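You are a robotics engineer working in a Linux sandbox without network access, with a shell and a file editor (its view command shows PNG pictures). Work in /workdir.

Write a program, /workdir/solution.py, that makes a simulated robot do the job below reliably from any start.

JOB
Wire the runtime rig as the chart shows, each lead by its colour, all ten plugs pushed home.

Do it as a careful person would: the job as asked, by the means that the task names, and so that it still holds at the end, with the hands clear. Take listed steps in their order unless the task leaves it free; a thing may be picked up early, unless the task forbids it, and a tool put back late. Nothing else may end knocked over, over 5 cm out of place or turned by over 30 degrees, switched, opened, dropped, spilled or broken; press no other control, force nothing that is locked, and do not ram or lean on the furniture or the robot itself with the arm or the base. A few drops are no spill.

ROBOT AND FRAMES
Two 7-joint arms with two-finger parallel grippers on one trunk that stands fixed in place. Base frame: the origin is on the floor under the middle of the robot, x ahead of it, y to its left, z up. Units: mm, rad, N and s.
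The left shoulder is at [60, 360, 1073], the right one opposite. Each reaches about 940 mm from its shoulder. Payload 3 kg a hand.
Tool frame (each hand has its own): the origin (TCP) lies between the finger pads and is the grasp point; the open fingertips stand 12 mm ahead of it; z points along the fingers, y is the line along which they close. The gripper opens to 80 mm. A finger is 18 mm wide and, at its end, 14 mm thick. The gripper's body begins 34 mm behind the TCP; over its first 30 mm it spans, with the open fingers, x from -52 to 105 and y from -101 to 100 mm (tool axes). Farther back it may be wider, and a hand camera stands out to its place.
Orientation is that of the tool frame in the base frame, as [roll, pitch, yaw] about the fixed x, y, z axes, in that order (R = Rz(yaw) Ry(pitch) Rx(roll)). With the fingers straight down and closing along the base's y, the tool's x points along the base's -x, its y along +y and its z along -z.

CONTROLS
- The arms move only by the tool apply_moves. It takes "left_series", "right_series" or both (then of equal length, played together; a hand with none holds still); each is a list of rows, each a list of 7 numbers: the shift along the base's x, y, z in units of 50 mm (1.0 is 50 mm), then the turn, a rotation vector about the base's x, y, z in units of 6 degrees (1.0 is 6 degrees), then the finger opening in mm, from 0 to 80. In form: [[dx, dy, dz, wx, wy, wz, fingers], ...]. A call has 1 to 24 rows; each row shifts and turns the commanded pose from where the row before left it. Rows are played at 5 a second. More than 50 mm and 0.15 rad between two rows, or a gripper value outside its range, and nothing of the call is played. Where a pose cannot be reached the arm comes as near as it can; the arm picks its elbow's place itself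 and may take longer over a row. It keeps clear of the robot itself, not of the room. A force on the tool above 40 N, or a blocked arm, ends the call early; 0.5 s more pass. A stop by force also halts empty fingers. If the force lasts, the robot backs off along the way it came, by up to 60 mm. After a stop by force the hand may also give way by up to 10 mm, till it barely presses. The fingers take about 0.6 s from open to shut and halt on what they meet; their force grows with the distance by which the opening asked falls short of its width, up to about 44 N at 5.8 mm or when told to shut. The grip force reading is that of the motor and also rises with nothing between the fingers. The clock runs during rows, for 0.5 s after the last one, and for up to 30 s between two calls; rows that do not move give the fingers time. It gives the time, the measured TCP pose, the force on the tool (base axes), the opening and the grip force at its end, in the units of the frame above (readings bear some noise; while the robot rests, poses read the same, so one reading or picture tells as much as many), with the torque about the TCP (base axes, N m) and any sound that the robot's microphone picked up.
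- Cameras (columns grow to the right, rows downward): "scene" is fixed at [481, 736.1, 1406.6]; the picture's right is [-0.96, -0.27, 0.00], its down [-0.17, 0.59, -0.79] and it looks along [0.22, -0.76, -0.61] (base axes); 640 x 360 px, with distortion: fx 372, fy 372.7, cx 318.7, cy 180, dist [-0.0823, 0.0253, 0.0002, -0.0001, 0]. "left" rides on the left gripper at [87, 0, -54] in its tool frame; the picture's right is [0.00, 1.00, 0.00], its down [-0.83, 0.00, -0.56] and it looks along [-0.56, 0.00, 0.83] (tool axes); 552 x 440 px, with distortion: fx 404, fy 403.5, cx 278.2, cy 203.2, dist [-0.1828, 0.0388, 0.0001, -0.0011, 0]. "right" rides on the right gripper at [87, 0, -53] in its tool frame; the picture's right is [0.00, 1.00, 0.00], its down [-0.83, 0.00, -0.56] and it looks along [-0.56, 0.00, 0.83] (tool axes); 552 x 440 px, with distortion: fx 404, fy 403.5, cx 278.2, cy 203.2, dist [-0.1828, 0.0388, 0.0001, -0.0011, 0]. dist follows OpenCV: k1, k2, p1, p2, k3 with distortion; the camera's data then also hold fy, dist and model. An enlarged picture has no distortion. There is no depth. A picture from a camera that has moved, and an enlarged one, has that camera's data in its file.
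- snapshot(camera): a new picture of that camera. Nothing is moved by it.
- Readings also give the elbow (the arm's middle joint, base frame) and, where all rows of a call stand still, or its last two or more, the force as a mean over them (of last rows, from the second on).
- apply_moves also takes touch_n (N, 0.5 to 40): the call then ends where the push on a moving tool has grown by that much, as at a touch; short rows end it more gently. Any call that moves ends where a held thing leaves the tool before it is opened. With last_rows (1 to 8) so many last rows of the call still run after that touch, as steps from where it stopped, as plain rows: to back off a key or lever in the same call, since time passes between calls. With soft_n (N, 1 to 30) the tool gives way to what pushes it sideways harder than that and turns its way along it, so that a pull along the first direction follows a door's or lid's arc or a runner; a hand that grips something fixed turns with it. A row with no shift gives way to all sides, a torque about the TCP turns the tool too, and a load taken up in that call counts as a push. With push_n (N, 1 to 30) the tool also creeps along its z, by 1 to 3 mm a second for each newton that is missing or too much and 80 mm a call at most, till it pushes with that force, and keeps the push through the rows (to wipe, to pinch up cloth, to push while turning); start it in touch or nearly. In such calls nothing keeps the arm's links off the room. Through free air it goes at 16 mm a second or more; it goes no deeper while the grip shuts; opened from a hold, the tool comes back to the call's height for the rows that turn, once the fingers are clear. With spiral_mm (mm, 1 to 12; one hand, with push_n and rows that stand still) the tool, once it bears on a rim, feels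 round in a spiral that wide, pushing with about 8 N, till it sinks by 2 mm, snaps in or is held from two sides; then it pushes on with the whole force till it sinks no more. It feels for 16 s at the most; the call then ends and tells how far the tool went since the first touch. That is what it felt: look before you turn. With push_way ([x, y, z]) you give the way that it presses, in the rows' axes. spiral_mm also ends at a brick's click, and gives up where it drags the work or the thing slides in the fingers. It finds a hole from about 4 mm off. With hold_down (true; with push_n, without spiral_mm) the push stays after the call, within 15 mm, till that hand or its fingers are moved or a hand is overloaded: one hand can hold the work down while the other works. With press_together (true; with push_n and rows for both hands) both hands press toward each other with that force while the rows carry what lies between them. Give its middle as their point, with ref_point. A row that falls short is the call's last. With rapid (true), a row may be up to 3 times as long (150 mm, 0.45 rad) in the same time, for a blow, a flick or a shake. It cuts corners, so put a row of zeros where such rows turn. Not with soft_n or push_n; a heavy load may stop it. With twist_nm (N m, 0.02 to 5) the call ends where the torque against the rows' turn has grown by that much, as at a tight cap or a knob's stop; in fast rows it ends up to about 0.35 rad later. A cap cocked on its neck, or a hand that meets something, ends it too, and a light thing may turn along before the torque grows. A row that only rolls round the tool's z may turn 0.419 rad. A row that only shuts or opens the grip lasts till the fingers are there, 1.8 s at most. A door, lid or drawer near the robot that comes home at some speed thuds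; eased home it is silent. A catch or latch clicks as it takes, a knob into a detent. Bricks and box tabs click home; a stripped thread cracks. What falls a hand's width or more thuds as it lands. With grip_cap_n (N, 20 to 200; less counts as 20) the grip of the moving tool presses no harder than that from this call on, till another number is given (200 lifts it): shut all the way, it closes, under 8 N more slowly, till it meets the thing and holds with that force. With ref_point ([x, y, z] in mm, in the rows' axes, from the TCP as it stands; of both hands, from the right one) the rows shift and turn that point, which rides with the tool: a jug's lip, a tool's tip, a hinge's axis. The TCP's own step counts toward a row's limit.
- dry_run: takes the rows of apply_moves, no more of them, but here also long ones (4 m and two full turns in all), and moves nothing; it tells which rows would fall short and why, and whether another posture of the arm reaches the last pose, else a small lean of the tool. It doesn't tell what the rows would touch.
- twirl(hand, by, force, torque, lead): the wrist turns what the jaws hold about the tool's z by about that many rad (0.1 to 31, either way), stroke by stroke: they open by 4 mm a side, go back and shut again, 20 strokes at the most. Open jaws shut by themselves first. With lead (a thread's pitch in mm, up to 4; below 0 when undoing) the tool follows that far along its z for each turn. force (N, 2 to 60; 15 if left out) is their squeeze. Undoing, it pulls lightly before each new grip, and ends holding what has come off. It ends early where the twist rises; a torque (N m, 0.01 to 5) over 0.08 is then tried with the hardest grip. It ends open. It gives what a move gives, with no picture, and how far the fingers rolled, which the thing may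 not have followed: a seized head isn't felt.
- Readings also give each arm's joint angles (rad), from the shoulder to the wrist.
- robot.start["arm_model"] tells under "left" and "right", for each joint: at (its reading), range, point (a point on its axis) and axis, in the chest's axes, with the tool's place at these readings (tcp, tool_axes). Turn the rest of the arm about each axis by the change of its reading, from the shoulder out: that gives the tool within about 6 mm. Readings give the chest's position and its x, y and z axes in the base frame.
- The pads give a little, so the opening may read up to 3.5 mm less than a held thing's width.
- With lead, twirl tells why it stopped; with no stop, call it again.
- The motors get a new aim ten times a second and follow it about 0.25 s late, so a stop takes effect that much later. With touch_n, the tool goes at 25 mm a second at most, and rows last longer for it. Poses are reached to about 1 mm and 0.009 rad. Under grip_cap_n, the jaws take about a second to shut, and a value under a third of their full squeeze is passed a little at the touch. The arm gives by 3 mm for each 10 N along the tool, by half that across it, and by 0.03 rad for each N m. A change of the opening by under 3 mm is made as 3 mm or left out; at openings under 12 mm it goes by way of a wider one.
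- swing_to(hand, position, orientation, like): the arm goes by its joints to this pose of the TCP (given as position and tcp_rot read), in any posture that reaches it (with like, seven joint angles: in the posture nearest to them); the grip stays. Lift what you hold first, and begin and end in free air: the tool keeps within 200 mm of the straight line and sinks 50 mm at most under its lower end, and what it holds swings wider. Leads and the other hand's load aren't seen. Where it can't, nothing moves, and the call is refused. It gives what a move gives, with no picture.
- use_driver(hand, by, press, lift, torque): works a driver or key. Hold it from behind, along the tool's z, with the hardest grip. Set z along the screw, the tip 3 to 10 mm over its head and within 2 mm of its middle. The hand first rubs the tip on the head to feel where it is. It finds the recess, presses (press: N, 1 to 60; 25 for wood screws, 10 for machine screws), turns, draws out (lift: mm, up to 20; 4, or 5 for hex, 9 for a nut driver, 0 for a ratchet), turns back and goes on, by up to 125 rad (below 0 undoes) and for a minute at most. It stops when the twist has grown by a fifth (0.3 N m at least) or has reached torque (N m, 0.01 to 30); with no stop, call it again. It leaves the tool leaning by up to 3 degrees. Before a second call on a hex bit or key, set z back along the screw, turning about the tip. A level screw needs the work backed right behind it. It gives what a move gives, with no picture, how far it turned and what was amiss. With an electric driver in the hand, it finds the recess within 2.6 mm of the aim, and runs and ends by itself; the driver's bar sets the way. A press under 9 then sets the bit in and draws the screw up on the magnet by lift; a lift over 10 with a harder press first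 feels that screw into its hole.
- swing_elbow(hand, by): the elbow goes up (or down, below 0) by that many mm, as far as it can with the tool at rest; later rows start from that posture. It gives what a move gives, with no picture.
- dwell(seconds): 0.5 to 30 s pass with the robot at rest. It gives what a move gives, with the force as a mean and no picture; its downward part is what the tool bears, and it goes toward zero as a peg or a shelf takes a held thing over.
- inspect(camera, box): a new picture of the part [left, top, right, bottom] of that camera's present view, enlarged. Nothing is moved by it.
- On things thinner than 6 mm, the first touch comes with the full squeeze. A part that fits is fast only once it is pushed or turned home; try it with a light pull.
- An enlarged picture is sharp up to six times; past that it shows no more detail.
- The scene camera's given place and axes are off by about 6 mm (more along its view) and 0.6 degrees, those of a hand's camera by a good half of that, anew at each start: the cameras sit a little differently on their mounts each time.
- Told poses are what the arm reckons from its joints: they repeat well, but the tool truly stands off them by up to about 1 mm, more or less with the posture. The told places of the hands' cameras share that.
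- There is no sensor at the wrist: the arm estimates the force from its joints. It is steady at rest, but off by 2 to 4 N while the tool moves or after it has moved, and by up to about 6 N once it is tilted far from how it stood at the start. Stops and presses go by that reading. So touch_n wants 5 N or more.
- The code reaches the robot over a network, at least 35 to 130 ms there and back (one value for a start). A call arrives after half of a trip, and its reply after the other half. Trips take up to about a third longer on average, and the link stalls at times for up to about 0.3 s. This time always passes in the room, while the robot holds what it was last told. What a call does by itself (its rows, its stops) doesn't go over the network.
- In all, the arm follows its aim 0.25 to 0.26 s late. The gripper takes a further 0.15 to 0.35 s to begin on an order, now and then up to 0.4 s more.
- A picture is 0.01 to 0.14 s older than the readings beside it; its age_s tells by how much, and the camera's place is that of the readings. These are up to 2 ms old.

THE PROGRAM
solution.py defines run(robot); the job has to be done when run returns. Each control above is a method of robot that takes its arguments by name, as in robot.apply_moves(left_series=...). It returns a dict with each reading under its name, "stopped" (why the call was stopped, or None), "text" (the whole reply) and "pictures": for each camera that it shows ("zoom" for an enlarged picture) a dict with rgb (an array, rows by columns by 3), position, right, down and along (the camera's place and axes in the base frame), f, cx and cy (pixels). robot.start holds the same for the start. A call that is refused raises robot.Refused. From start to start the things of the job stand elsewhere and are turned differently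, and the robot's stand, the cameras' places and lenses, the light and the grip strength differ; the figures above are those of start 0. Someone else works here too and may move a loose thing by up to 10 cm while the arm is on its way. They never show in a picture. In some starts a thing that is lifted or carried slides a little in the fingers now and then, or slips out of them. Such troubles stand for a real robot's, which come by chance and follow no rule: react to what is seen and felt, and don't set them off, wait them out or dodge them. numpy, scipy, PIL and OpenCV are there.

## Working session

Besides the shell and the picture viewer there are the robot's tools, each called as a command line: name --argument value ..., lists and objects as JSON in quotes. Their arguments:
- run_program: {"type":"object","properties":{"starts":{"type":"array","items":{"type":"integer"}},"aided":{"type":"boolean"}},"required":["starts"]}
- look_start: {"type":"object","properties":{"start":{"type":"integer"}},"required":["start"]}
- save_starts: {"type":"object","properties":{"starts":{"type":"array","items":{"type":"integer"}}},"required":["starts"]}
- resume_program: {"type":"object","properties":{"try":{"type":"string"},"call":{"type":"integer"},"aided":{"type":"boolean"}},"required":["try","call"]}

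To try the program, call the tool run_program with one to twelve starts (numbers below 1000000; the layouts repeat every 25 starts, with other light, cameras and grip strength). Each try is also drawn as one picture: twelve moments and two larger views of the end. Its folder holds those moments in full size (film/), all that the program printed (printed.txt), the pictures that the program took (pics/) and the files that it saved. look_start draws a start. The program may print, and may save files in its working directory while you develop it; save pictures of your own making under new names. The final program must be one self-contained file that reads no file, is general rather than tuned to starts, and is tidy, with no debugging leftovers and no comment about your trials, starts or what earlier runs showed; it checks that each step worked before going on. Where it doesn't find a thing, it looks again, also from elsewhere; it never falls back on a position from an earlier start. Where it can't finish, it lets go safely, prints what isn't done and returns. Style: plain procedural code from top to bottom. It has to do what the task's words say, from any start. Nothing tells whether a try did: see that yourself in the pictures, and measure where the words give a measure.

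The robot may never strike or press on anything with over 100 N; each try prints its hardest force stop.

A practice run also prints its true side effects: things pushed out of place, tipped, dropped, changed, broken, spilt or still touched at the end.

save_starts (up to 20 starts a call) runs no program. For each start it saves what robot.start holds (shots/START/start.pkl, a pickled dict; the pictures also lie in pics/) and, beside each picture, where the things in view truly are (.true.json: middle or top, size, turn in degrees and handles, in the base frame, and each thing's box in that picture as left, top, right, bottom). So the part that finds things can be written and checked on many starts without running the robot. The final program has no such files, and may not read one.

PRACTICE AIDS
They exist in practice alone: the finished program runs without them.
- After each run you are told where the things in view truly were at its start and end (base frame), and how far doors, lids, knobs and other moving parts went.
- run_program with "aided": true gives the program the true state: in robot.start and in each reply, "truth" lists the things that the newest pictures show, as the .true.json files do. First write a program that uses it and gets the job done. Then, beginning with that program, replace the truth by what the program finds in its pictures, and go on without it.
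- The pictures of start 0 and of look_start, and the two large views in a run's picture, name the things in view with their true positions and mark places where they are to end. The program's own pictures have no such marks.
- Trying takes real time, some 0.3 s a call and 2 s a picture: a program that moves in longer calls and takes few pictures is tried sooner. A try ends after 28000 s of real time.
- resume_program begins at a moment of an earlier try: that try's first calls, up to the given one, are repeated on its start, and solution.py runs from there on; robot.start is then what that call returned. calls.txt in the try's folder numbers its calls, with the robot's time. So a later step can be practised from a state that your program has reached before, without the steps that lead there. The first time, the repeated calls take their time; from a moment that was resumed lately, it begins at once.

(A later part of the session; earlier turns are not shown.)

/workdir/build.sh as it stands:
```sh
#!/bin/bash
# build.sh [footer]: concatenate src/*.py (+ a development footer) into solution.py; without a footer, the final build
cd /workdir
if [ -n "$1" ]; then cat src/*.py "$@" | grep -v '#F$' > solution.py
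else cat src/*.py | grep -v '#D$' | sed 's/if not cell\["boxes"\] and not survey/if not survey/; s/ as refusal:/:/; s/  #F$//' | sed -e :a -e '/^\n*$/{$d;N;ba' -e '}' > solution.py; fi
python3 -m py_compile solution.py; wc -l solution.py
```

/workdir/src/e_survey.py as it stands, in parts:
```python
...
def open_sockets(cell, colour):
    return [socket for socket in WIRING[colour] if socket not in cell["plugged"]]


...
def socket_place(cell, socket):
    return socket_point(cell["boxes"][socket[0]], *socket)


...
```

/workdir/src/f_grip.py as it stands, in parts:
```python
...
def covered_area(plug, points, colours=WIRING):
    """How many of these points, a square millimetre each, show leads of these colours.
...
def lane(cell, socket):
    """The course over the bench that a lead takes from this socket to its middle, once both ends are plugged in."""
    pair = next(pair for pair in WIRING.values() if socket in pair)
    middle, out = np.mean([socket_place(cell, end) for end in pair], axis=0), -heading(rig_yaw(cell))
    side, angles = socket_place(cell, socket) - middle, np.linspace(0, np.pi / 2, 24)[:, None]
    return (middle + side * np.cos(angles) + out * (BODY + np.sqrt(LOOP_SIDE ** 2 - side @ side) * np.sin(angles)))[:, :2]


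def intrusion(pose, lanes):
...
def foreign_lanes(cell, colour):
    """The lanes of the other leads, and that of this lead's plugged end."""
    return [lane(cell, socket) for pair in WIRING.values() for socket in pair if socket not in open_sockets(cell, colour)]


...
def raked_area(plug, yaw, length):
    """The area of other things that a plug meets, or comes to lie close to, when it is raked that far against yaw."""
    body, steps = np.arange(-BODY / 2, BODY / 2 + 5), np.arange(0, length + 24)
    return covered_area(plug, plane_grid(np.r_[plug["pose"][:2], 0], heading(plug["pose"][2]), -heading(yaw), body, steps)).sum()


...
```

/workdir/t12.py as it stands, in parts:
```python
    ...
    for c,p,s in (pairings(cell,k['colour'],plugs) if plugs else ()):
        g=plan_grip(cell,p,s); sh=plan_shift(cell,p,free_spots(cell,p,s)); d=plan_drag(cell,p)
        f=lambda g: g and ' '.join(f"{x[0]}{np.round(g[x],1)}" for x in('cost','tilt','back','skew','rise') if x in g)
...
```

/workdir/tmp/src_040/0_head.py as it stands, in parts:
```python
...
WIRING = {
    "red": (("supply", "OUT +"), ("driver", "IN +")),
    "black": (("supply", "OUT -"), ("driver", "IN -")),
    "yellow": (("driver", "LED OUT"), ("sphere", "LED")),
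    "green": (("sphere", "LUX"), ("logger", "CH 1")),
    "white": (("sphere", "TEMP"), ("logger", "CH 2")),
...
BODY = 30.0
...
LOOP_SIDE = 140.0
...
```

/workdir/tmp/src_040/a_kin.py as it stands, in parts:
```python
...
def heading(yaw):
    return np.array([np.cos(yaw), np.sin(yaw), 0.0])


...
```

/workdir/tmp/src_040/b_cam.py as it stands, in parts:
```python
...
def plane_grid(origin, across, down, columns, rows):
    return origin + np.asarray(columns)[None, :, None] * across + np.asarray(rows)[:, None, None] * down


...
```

```bash
cd /workdir && sed -n 300,520p src/f_grip.py; cat src/g_insert.py
```

```text
        for back, rise, ahead in places:
            place = plug["pose"] + heading(plug["pose"][2]) * (BODY / 2 - back)
            pose = np.r_[(place + heading(yaw) * (ahead + 14 * np.sqrt(1 - crosswise ** 2)) / crosswise)[:2], yaw]
            grip = dict(pose=pose, tilt=tilt, back=BODY / 2, skew=0.0, rise=rise, opening=0.0, thickness=(-1, 1))
            pos, rot = grasp_pose(pose, grip)
            if hand_gap(cell, pos, rot, 0, (0, 20, 40)) > 2.5:
                area = covered_area(plug, plug_grid(pose, np.arange(-8.0, 13), np.arange(-16.0, 17))).sum()
                cost = 7 + 0.08 * (area + abs(back - 30)) + 0.3 * rise + 3 * (abs(yaw - rig_yaw(cell)) + TILT - tilt)
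                cost += CATCH_COST * overhung(plug, grip, hanging(cell)) + repeat_cost(cell, grip)
                options += [dict(grip, pull=-heading(yaw) * length,
                                 cost=cost + 0.1 * (65 - length) + 0.03 * raked_area(plug, yaw, length - ahead))
                            for length in (65, 50, 40, 32)]
    return options


def closed_loops(cell):
    return [anchors(cell, colour) for colour in WIRING if not open_sockets(cell, colour)]


def strains_loop(loops, pos, rot, shift):
    """Whether fingers that move from inside a plugged lead's loop would draw that taut, and drag the instruments."""
    for left, right in loops:
        start, end = [np.linalg.norm(place - rot[:, 2] * 15 - [left, right], axis=1).sum() for place in (pos, pos + shift)]
        if right[1] - 15 < pos[1] < left[1] + 15 and start < LOOP_SPAN < end:
            return True
    return False


def plan_drag(cell, plug):
    """A grip that tugs or rakes a plug along the bench to a better place, or None."""
    options, loops, refused = tug_options(cell, plug) + rake_options(cell, plug), closed_loops(cell), set()
    for grip in options:
        grip["cost"] += CATCH_COST * strains_loop(loops, *grasp_pose(grip["pose"], grip), grip["pull"])
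    for grip in with_hands(options, HANDS, plug["pose"][1]):
        key = (grip["hand"], grip["tilt"], round(grip["pose"][2] + grip["skew"], 1))
        pos, rot = grasp_pose(grip["pose"], grip)
        if key not in refused and hand_gap(cell, pos + grip["pull"], rot, 20, (0, 20)) > 4:
            if can_grasp(cell, grip["hand"], pos, rot, grip["pull"], grip["pull"] + UP * HOVER):
                return grip
            refused.add(key)
    return None


def holds(cell, grip):
    """Whether the fingers stand as far apart as the part of the plug that they were to take is thick."""
    least, most = grip["thickness"]
    return least < cell["now"][grip["hand"] + "_gripper_width"] < most


def let_go(cell, hand):
    """Open the fingers and draw them back and up."""
    opening = float(np.clip(cell["now"][hand + "_gripper_width"] + 9, 20, 80))
    set_fingers(cell, hand, opening)
    pos, rot = cell["aim"][hand]
    if pos[2] < CARRY_Z - 12:
        glide(cell, hand, pos + UP * 35 - rot[:, 2] * 25, rot, opening)


def look_closely(cell, plug, grip):
    """Bring the hand over a plug and find the plug again from there; None if it is not there.

    A faint match will do where the plug was just seen, as one that touches its mate matches no better.
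    """
    hand, colour = grip["hand"], plug["colour"]
    pos, rot = grasp_pose(plug["pose"], dict(grip, back=4 if half_turn(grip) else max(grip["back"], 23)))
    if not make_room(cell, hand):
        return None
    wide = [opening for opening in (76, 56, 40) if hand_gap(cell, pos + UP * HOVER, rot, opening) > 6]
    set_fingers(cell, hand, max(wide + [grip["opening"]]))
    if not travel(cell, hand, pos + UP * HOVER, rot):
        return None
    view = look(cell, hand)
    bench = bench_map(cell, view)
    found = find_plugs(bench, colour) + [fit_plug(bench, colour, plug_layers(bench, colour), plug["pose"])]
    keep("close", view=view, colour=plug["colour"], cell=cell)  #D
    log("close", show(found), "true", true_plugs(plug["colour"]))  #D
    for other in found:
        offset, reach = other["pose"] - plug["pose"], 10 if other["likeness"] > PLUG_LIKENESS else 6
        if other["likeness"] > FAINT_LIKENESS and np.linalg.norm(offset[:2]) < reach and abs(wrap(offset[2])) < 0.3:
            return other
    return None


def side_step(cell, plug, grip):
    """The shift from a plug at which shut fingers come down clear of cables, or None."""
    pos, rot = grasp_pose(plug["pose"], grip)
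    left, across = heading(plug["pose"][2] + grip["skew"] + np.pi / 2), np.arange(-75.0, 76)
    areas = overhang(plug, grip, hanging(cell), across)
    steps = [(areas[abs(across - 1.15 * step) < 19].sum() + 0.3 * abs(step), step) for step in range(-44, 45, 4)
             if hand_gap(cell, pos + left * step + UP * 13, rot, 0, (0, 20, 40)) > 3
             and not strains_loop(closed_loops(cell), pos + left * step, rot, -left * (step + 12 * np.sign(step)))]
    log("SWEEP", sorted(steps)[:3])  #D
    return left * min(steps)[1] if steps else None


def close_on(cell, plug, grip):
    """Lower the fingers round a plug, sweeping off any cable above it, and shut them; tells whether they got down."""
    hand, opening = grip["hand"], grip["opening"]
    pos, rot = grasp_pose(plug["pose"], grip)
    here, axes = tool_pose(cell, hand)
    if np.linalg.norm(pos + UP * HOVER - here) > 25 or Rotation.from_matrix(rot @ axes.T).magnitude() > 0.1 \
            or not can_follow(cell, hand, joints(cell, hand), rot, here, pos + UP * HOVER, pos):
        set_fingers(cell, hand, opening)
        if not make_room(cell, hand) or not travel(cell, hand, pos + UP * HOVER, rot):
            return False
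    above = [colour for colour in hanging(cell) if overhung(plug, grip, [colour])]
    aside = side_step(cell, plug, grip) if above else None
    if aside is None:
        glide(cell, hand, pos + UP * (HOVER - 5), rot, opening, rest=3)
        near = glide(cell, hand, pos + UP * 16, rot, opening, stride=12)
    else:
        glide(cell, hand, pos + aside + UP * (HOVER - 5), rot, 2, rest=4)
        if not all(glide(cell, hand, pos + shift + UP * 13, rot, 2, stride=5, touch_n=14) for shift in (aside, 0)):
            log("sweep stopped", tool_pose(cell, hand)[0] - pos, cell["now"][hand + "_force"])  #D
            glide(cell, hand, pos + aside + UP * 22, rot, 2, stride=8)
            return False
        set_fingers(cell, hand, opening)
        keep("swept", view=look(cell, hand))  #D
        near = not overhung(dict(plug, bench=bench_map(cell, look(cell, hand))), grip, above)
    if not near:
        log("not near", tool_pose(cell, hand)[0] - pos, cell["now"][hand + "_force"], cell["now"]["stopped"])  #D
        return False
    glide(cell, hand, pos, rot, opening, stride=5, touch_n=14)
    log("down", tool_pose(cell, hand)[0] - pos, cell["now"][hand + "_force"], bool(cell["now"]["stopped"]))  #D
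    short = tool_pose(cell, hand)[0][2] - pos[2]
    if short > 3.7:
        return False
    glide(cell, hand, pos + UP * max(0, short - 1), rot, opening)
    set_fingers(cell, hand, 0)
    grip["height"] = tool_pose(cell, hand)[0][2]
    log("shut", cell["now"][hand + "_gripper_width"], cell["now"][hand + "_force"], round(grip["height"] - pos[2], 1))  #D
    return True


def lift(cell, hand, height):
    pos, rot = cell["aim"][hand]
    return glide(cell, hand, np.r_[pos[:2], height], rot, 0, stride=15)


def held_axes(rot, grip):
    """A held plug's axes: along its pin, to its left and up."""
    return rot @ grip_axes(0, grip["tilt"]).T @ turn(UP, half_turn(grip))


def snagged(view, colour, grip):
    """Whether another lead's cable lies across the held plug's body, or across a pin that points ahead."""
    pos, rot = view["tool"]
    frame, step = held_axes(rot, grip), 0.5
    shoulder = pos + frame @ (expected_shoulder(colour, grip) + UP * 2)
    along, across = np.arange(4 - BODY, PLUGS[colour][2], step), np.arange(-4.5, 4.6, step)
    patch, seen = sample(view, plane_grid(shoulder, frame[:, 0], frame[:, 1], along, across))
    beyond = np.cos(half_turn(grip)) * np.arange(22.0, 43) - grip["back"]
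    around = sample(view, plane_grid(shoulder, frame[:, 0], frame[:, 1], beyond, np.arange(-22.0, 23)))[0]
    tint = np.log((patch + 2) / (np.median(around, axis=(0, 1)) + 2))
    hue = cv2.GaussianBlur(tint - tint.mean(-1, keepdims=True), (0, 0), 1.0)
    gaps = {name: np.linalg.norm(hue - np.subtract(TINTS[name], np.mean(TINTS[name])).round(1), axis=-1)
            for name in WIRING}
    foreign = seen & (along < -4) & (np.min(list(gaps.values()), axis=0) < gaps[colour] - 0.2)
    area = step ** 2 * cleaned(foreign, 4)[abs(across) < 2.6].sum()
    shares, spans = tint_shares(tint), []
    for other in set(WIRING) - {colour}:
        mask = cleaned(seen & (along > -6) & (shares[other] > 0.5), 3)
        spans += list(cv2.connectedComponentsWithStats(mask)[2][1:, cv2.CC_STAT_HEIGHT])
    log("foreign", area, spans)  #D
    return area > 8 or (not half_turn(grip) and step * max(spans, default=0) > 7.9)


def covered_length(plug, grip):
    """How far a gripped plug has to be drawn back to come out from under the cables that cross it."""
    place = np.r_[grasp_pose(plug["pose"], grip)[0][:2], plug["pose"][2] + grip["skew"] - half_turn(grip)]
    along = np.arange(8.0, grip["back"] + PLUGS[plug["colour"]][2] + 6)
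    areas = covered_area(plug, plug_grid(place, along, np.arange(-9.0, 10))).sum(axis=0)
    return float(np.sum(np.cumsum(areas) > 10))


def draw_back(cell, grip, length):
    """Slide the held plug backward along the bench."""
    hand = grip["hand"]
    pos, rot = cell["aim"][hand]
    goal = pos - held_axes(rot, grip)[:, 0] * (length + 6) + UP
    if length > 0 and hand_gap(cell, goal, rot, 20) > 3 and can_follow(cell, hand, joints(cell, hand), rot, pos, goal):
        log("DRAW", length)  #D
        glide(cell, hand, goal, rot, 0, stride=5, touch_n=10)


def take(cell, plug, grip, height):
    """Grip a plug and raise it; where that fails or snags a cable, leave it lying."""
    hand = grip["hand"]
    if not close_on(cell, plug, grip) or not holds(cell, grip):
        let_go(cell, hand)
        return False
    draw_back(cell, grip, covered_length(plug, grip))
    lifted = lift(cell, hand, height) and holds(cell, grip)
    keep("lifted", view=look(cell, hand), colour=plug["colour"], grip=grip)  #D
    around = plug_grid(plug["pose"], np.arange(-45.0, 46), np.arange(-30.0, 31))
    alone = covered_area(plug, around, set(WIRING) - {plug["colour"]}).sum() < 40
    if lifted and (alone or not snagged(look(cell, hand), plug["colour"], grip)):
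        return True
    lay_down(cell, grip, 20 * lifted)
    return False


def held_points(grip):
    """Points along a held plug, in the tool frame."""
    return np.array([(grip["back"] + ahead, 0, -14) for ahead in range(-18, 15, 8)]) @ held_axes(np.eye(3), grip).T


def lay_down(cell, grip, retreat=0):
    """Lower the held plug to the bench, draw it back by retreat and let it go."""
    hand = grip["hand"]
    pos, rot = cell["aim"][hand]
    low = np.r_[pos[:2], grip_height(grip["tilt"]) + 1.5]
    if cell["now"][hand + "_gripper_width"] > 0.5:
        if pos[2] > low[2] + 20:
            glide(cell, hand, low + UP * 16, rot, 0, stride=12)
        glide(cell, hand, low, rot, 0, stride=5, touch_n=8)
        draw_back(cell, grip, retreat)
    let_go(cell, hand)
# ---------------------------------------------------------------- plugging in

def edge(profile, places, low, high):
    """Where between low and high a line of colours changes most."""
    smooth = cv2.GaussianBlur(profile[None], (0, 0), 1.0)[0]
    change = np.linalg.norm(np.gradient(smooth, axis=0), axis=1) * ((places > low) & (places < high))
    return np.interp(peak(change[None])[1], np.arange(len(places)), places)


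def measure_shoulder(cell, view, colour, grip):
    """Where the held plug's shoulder lies from the TCP: ahead, to the left, up."""
    radius, pin_radius, _ = PLUGS[colour]
    pos, rot = view["tool"]
    frame = rot @ grip_axes(0, grip["tilt"]).T
    base = pos + frame[:, 2] * expected_shoulder(colour, grip)[2]
    zoom = look(cell, grip["hand"], (view, corners(base, frame, (8, 42), (-16, 16), (0,))))
    along, across = np.arange(10, 38, 0.05), np.arange(-10, 10, 0.05)
    patch = sample(zoom, plane_grid(base, frame[:, 1], frame[:, 0], across, along))[0]
    strips = (abs(across) > pin_radius + 0.9) & (abs(across) < radius - 0.9)
    ahead = edge(patch[:, strips].mean(axis=1), along, 12, 36)
    profile = patch[(along > max(ahead - 6, 16.5)) & (along < max(ahead - 0.8, 17))].mean(axis=0)
    right, left = edge(profile, across, -radius - 2, -radius + 1.5), edge(profile, across, radius - 1.5, radius + 2)
    apparent = base + frame[:, 0] * ahead + frame[:, 1] * (left + right) / 2
    log("shoulder", (apparent - pos) @ frame, "true", [np.r_[(np.r_[p[:3]] + heading(np.radians(p[3])) * (21 - PLUGS[colour][2] / 2) - pos) @ frame, p[3] - np.degrees(np.arctan2(frame[1, 0], frame[0, 0])), p[4] - 90] for p in true_plugs(colour, True) if np.linalg.norm(p[:3] - pos) < 35])  #D
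    keep("hand", view=zoom, colour=colour, grip=grip)  #D
    return (apparent - pos) @ frame


def push_home(cell, hand, mouth, way, slack, entered):
    """Push in short steps until the plug snaps in or stops; gives whether it snapped, and the depth past the mouth.

    A plug jams when it is pushed askew. So the hand gives way to side loads, keeps to the line through the mouth once
    the pin has entered, and wiggles where it stalls. A light push may go far, as an instrument slides up to the riser;
    a hard one goes by slack at most, as the plug may be sliding in the fingers.
    """
    idle = np.array(cell["now"][hand + "_force"])
    steer, wiggle, force, depth, stalls = np.zeros(3), np.zeros(3), 0.0, (tool_pose(cell, hand)[0] - mouth) @ way, 0
    for _ in range(70):
        pos, rot = cell["aim"][hand]
        glide(cell, hand, pos + way * np.interp(force, (17, 22, 30, 36), (2, 1, 0.7, -0.7)) + steer, rot, 0)
        at, load = tool_pose(cell, hand)[0] - mouth, cell["now"][hand + "_force"] - idle
        gain, depth, force = at @ way - depth, at @ way, -load @ way
        aside, drift, entered = load + force * way, at - depth * way - wiggle, entered or depth > 2.5
        steer = 0.15 * (aside - aside.clip(-4, 4)) - 0.5 * (drift - drift.clip(-1, 1)) * entered
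        slack -= gain * (force > HARD_PUSH)
        if entered and force > HARD_PUSH and gain < 0.6:
            stalls += 1
            last, wiggle = wiggle, turn(way, 1.1 * (stalls - 1)) @ UP * min(1.5 + 0.2 * stalls, 3.5)
            steer += wiggle - last
        log(f"   push {depth:.1f} F {force:.1f}", load, at, "snap" in cell["now"]["text"], bool(cell["now"]["stopped"]), stalls)  #D
        on_rim = not entered and depth < 0.8 and force > (8.5 if gain < 0.3 else 17)
        if "snap" in cell["now"]["text"]:
            return True, depth
        if cell["now"]["stopped"] or on_rim or slack < 0 or stalls > 24 or depth > BOX_SLIDE:
            break
    return False, depth


def rear_end(cell, view, socket):
    """The middle of the rear end of a plug's body at its socket, or None if the picture shows no plug there."""
    colour, yaw, step = cell["plugged"][socket], cell["boxes"][socket[0]][2], 0.25
    point, frame = socket_place(cell, socket), turn(UP, yaw)
    along, across = np.arange(-60, -2, step), np.arange(-15, 15, step)
    patch = sample(view, plane_grid(point, frame[:, 0], frame[:, 1], along, across))[0]
    inside = plug_outline(colour, *np.meshgrid(np.arange(-26, -5, step), np.arange(-9, 9, step)))
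    template = np.exp(np.clip(inside + 0.5, 0, 1)[..., None] * TINTS[colour]).astype(np.float32)
    row, column, score = peak(likeness(patch, template))
    aside, rough = row * step - 6, along[int(column)] + 11
    flanks = abs(abs(across - aside) - PLUGS[colour][0] + 1.1) < 0.6
    ahead = edge(patch[flanks].mean(axis=0), along, rough - 4, rough + 9)
    log("seated", socket, round(score, 2), round(-BODY - ahead, 1), round(aside, 1))  #D
    return point + frame @ (ahead, aside, 0) if score > SEATED_LIKENESS else None


def press_home(cell, socket):
    """Take a plug that sticks in its socket by the boot, set it straight and push its body home from behind."""
    yaw, point = cell["boxes"][socket[0]][2], socket_place(cell, socket)
    hand, way, rot = nearer_hand(point[1]), heading(yaw), grip_axes(yaw)
    log("PRESS", socket)  #D
    set_fingers(cell, hand, 50)
    if not make_room(cell, hand) or not travel(cell, hand, point - way * 50 + UP * 50, rot):
        return
    view = look(cell, hand)
    keep("press", view=view, cell=cell, socket=socket)  #D
    rear = rear_end(cell, view, socket)
    if rear is None:
        return
    pos = rear - way * 18 + UP * 2.4
    on_axis = point + way * ((pos - point) @ way) + UP * 2.4
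    glide(cell, hand, pos + UP * 40, rot, 20, rest=3)
    if glide(cell, hand, pos, rot, 20, stride=5, touch_n=12):
        set_fingers(cell, hand, 0)
        log("boot", cell["now"][hand + "_gripper_width"], cell["now"][hand + "_force"])  #D
        if push_home(cell, hand, on_axis, way, 16, entered=True)[0]:
            cell["stuck"].discard(socket)
        else:
            glide(cell, hand, tool_pose(cell, hand)[0], rot, 0)
    let_go(cell, hand)


def insert(cell, colour, socket, grip):
    """Carry the held plug to its socket and push it in; gives "home", "stuck" (part way), "snagged" or None."""
    hand, pin = grip["hand"], PLUGS[colour][2]
    name, label = socket
    yaw = cell["boxes"][name][2]
    home, rot = home_pose(socket_place(cell, socket), yaw, grip, expected_shoulder(colour, grip))
    before = home - heading(yaw) * (pin + STAND_OFF)
    if not travel(cell, hand, np.r_[before[:2], CARRY_Z], rot, held_points(grip)):
        return None
    if not glide(cell, hand, before, rot, 0, stride=15) or not holds(cell, grip):
        log("LOST", cell["now"][hand + "_gripper_width"], cell["now"]["stopped"])  #D
        return None
    view = look(cell, hand)
    keep("socket", view=view, socket=socket, cell=cell, grip=grip, colour=colour)  #D
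    if snagged(view, colour, grip):
        log("SNAGGED")  #D
        return "snagged"
    shoulder = measure_shoulder(cell, view, colour, grip)
    point = follow_box(cell, view, name).get(label)
    if point is None and glide(cell, hand, before - heading(yaw) * 30, rot, 0, stride=10):
        log("SECOND LOOK")  #D
        point = follow_box(cell, look(cell, hand), name).get(label)
    log("socket", socket, point, cell["boxes"][name] * [1, 1, 57.3], true_box(name), "force", cell["now"][hand + "_force"])  #D
    if point is None or shoulder[0] < 17.5:
        return None
    yaw = cell["boxes"][name][2]
    way, (home, rot) = heading(yaw), home_pose(point, yaw, grip, shoulder)
    mouth = home - way * pin
    for aside, rise in PROBES:
        start = mouth + turn(UP, yaw) @ (-5, aside, rise)
        start = start + _D.get("bias", lambda: 0)()  #D
        glide(cell, hand, start, rot, 0, stride=12)
        glide(cell, hand, 2 * start - tool_pose(cell, hand)[0], rot, 0)
        snapped, depth = push_home(cell, hand, mouth, way, min(shoulder[0] - 12, 11), entered=False)
        if snapped or depth > 3:
            return "home" if snapped else "stuck"
        log("RIM", aside, rise)  #D
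        glide(cell, hand, start + way * (min(depth, 0) + 1), rot, 0)
    log("NO ENTRY")  #D
    glide(cell, hand, before, rot, 0, stride=8)
    return None


def review(cell, name):
    """Look at an instrument's plugs and see to those that are not home; tells whether all of them were."""
    view = relocate(cell, name, 100)
    if view is None:
        return False
    keep("final", view=view, cell=cell, name=name)  #D
    way = heading(cell["boxes"][name][2])
    rears = {socket: rear_end(cell, view, socket) for socket in cell["plugged"] if socket[0] == name}
    missing = [socket for socket, rear in rears.items() if rear is None]
    loose = [socket for socket, rear in rears.items()
             if rear is not None and (socket in cell["stuck"] or (socket_place(cell, socket) - rear) @ way > BODY + 3)]
    view = relocate(cell, name, 50) if missing else None
    if view is not None:
        log("MISSING", missing)  #D
        for socket in missing:
            if find_socket(view, cell["boxes"][name], *socket, 9) is not None:
                del cell["plugged"][socket]
                cell["stuck"].discard(socket)
    for socket in loose:
        press_home(cell, socket)
    return not missing and not loose
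```

```bash
cd /workdir && cat > tmp/e.py <<'EOF'
from ed import *
import re
p='src/f_grip.py'; s=open(p).read()
def rep(a,b):
    global s
    assert s.count(a)==1,(s.count(a),a)
    s=s.replace(a,b)
rep('''    side, angles = socket_place(cell, socket) - middle, np.linspace(0, np.pi / 2, 24)[:, None]
    return (middle + side * np.cos(angles) + out * (BODY + np.sqrt(LOOP_SIDE ** 2 - side @ side) * np.sin(angles)))[:, :2]
''','''    side, angles = socket_place(cell, socket) - middle, np.linspace(0, np.pi / 2, 24)[:, None]
    bulge = np.sqrt(LOOP_SIDE ** 2 - side @ side)
    return (middle + side * np.cos(angles) + out * (BODY + bulge * np.sin(angles)))[:, :2]
''')
rep('''    return [lane(cell, socket) for pair in WIRING.values() for socket in pair if socket not in open_sockets(cell, colour)]
''','''    own = open_sockets(cell, colour)
    return [lane(cell, socket) for pair in WIRING.values() for socket in pair if socket not in own]
''')
rep('''    return covered_area(plug, plane_grid(np.r_[plug["pose"][:2], 0], heading(plug["pose"][2]), -heading(yaw), body, steps)).sum()
''','''    track = plane_grid(np.r_[plug["pose"][:2], 0], heading(plug["pose"][2]), -heading(yaw), body, steps)
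    return covered_area(plug, track).sum()
''')
rep('''    for left, right in loops:
        start, end = [np.linalg.norm(place - rot[:, 2] * 15 - [left, right], axis=1).sum() for place in (pos, pos + shift)]
''','''    fingers = pos - rot[:, 2] * 15
    for left, right in loops:
        start, end = [np.linalg.norm(place - [left, right], axis=1).sum() for place in (fingers, fingers + shift)]
''')
open(p,'w').write(s)
EOF
PYTHONPATH=. python3 tmp/e.py; sed -i 's/free_spots(cell,p,s))/free_spots(cell,p,s,mates_of(p,plugs)))/' t12.py; cat dev.py | head -30; ./build.sh foot/dev.py; time python3 t12.py 040_start351:245 040_start357:229 040_start364:127 040_start363:435
```

```text
import glob,json,pickle,time,os
for _f in sorted(glob.glob('/workdir/src/*.py')): exec(compile(open(_f).read(),_f,'exec'))
def load(s): return pickle.load(open(f'/workdir/shots/{s}/start.pkl','rb'))
def save(n,im): cv2.imwrite(n,np.ascontiguousarray(np.clip(im,0,255).astype(np.uint8)[:,:,::-1]))
def truth_start(s):
    T={}
    for c in ['scene','left','right']:
        for t in json.load(open(f'/workdir/shots/{s}/pics/000_{c}.true.json'))['things']: T[(t['name'],tuple(t['centre']))]=t
    return list(T.values())
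BN={'bench supply':'supply','driver box':'driver','light sphere':'sphere','runtime logger':'logger'}
def true_face(t):
    y=np.radians(t['yaw']+90); return np.r_[(np.array(t['centre'])-heading(y)*t['size'][1]/2)[:2],y]
np.set_printoptions(precision=2,suppress=True,linewidth=200)
def surveys():
    for f in sorted(glob.glob('/workdir/runs/*/survey.pkl'),key=lambda f:(f.split('/')[-2][:3],int(f.split('start')[1].split('/')[0]))):
        yield f.split('/')[-2],pickle.load(open(f,'rb'))
def picture(path):
    p=json.load(open(path+'.json')); p={k:(np.array(v) if isinstance(v,list) else v) for k,v in p.items()}
    p['rgb']=cv2.imread(path+'.png')[:,:,::-1].copy(); return p
def hand_view(path,opening=40,fix=np.zeros(6)):
    v=corrected(picture(path),fix)
    cam=np.array([[0,1,0],[-.83,0,-.56],[-.56,0,.83]]).T
    u,_,w=np.linalg.svd(np.stack([v['right'],v['down'],v['along']],1)@np.linalg.inv(cam)); rot=u@w
    return dict(v,tool=(v['position']-rot@np.array([87,0,-54]),rot),opening=opening)
SC=[]
def kept(pattern,tag):
    for f in sorted(glob.glob(f'/workdir/runs/{pattern}/kept.pkl')):
        for k in pickle.load(open(f,'rb')):
            if k['tag']==tag and 'view' in k and k['view']['rgb'].ndim<3:
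                k['view']['rgb']=cv2.imdecode(k['view']['rgb'],1); k['run']=f.split('/')[-2]; yield k
2010 solution.py
040_start351:245 LED OUT 0.0 | grip None | shift c30.2 t0.8 b15 s2.4 | drag c10.7 t0.8 b15.0 s0.0 r0 | 2 s
040_start351:245 LED 30.0 | grip c0.1 t0.8 b23 s0.0 | shift c3.1 t0.8 b15 s0.0 | drag c5.7 t0.0 b62.0 s0.0 | 5 s
040_start357:229 LED OUT 0.0 | grip None | shift c19.8 t0.4 b26 s0.7 | drag c9.1 t0.8 b15.0 s0.0 r0 | 3 s
040_start357:229 LED 30.0 | grip c0.4 t0.8 b23 s0.0 | shift c2.2 t0.4 b15 s0.0 | drag c6.3 t0.0 b62.0 s3.1 | 5 s
040_start364:127 IN - 0.0 | grip c2.2 t0.8 b23 s0.0 | shift c3.4 t0.8 b26 s0.0 | drag c5.9 t0.0 b92.0 s0.0 | 2 s
040_start364:127 OUT - 2.0 | grip c0.0 t0.8 b23 s0.0 | shift c1.8 t0.8 b15 s0.0 | drag c12.7 t0.0 b122.0 s0.0 | 4 s
040_start363:435 CH 1 0.0 | grip None | shift None | drag c11.3 t0.8 b15.0 s0.0 r8 | 4 s
real	0m21.277s
user	0m22.532s
sys	0m0.280s
```

View /workdir/tmp/a.png

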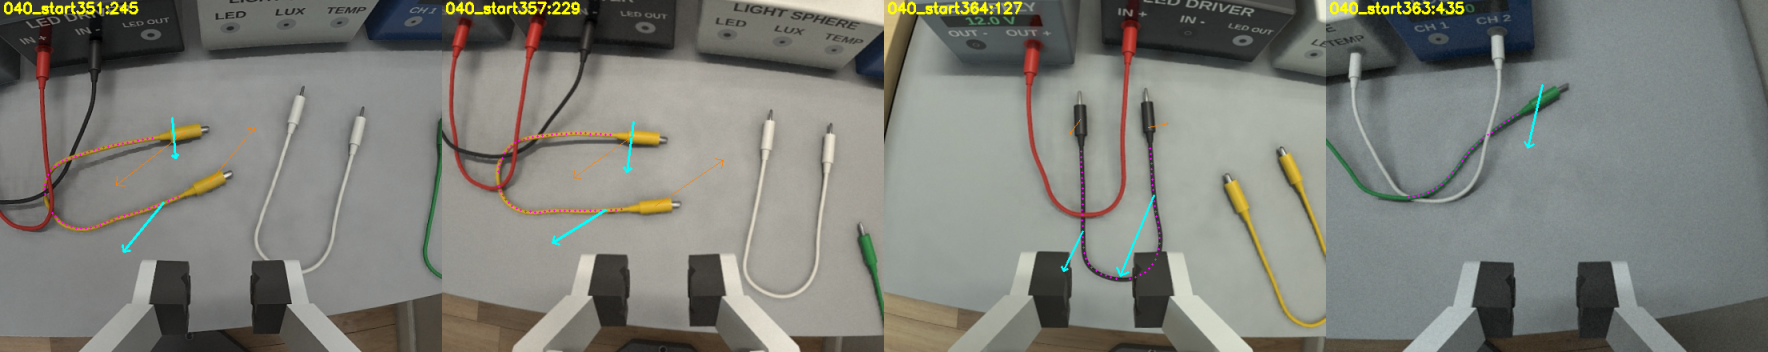

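```bash
cd /workdir && ./build.sh foot/dev.py && rm -rf tmp/src_041 && cp -r src tmp/src_041
```

```text
2010 solution.py
```

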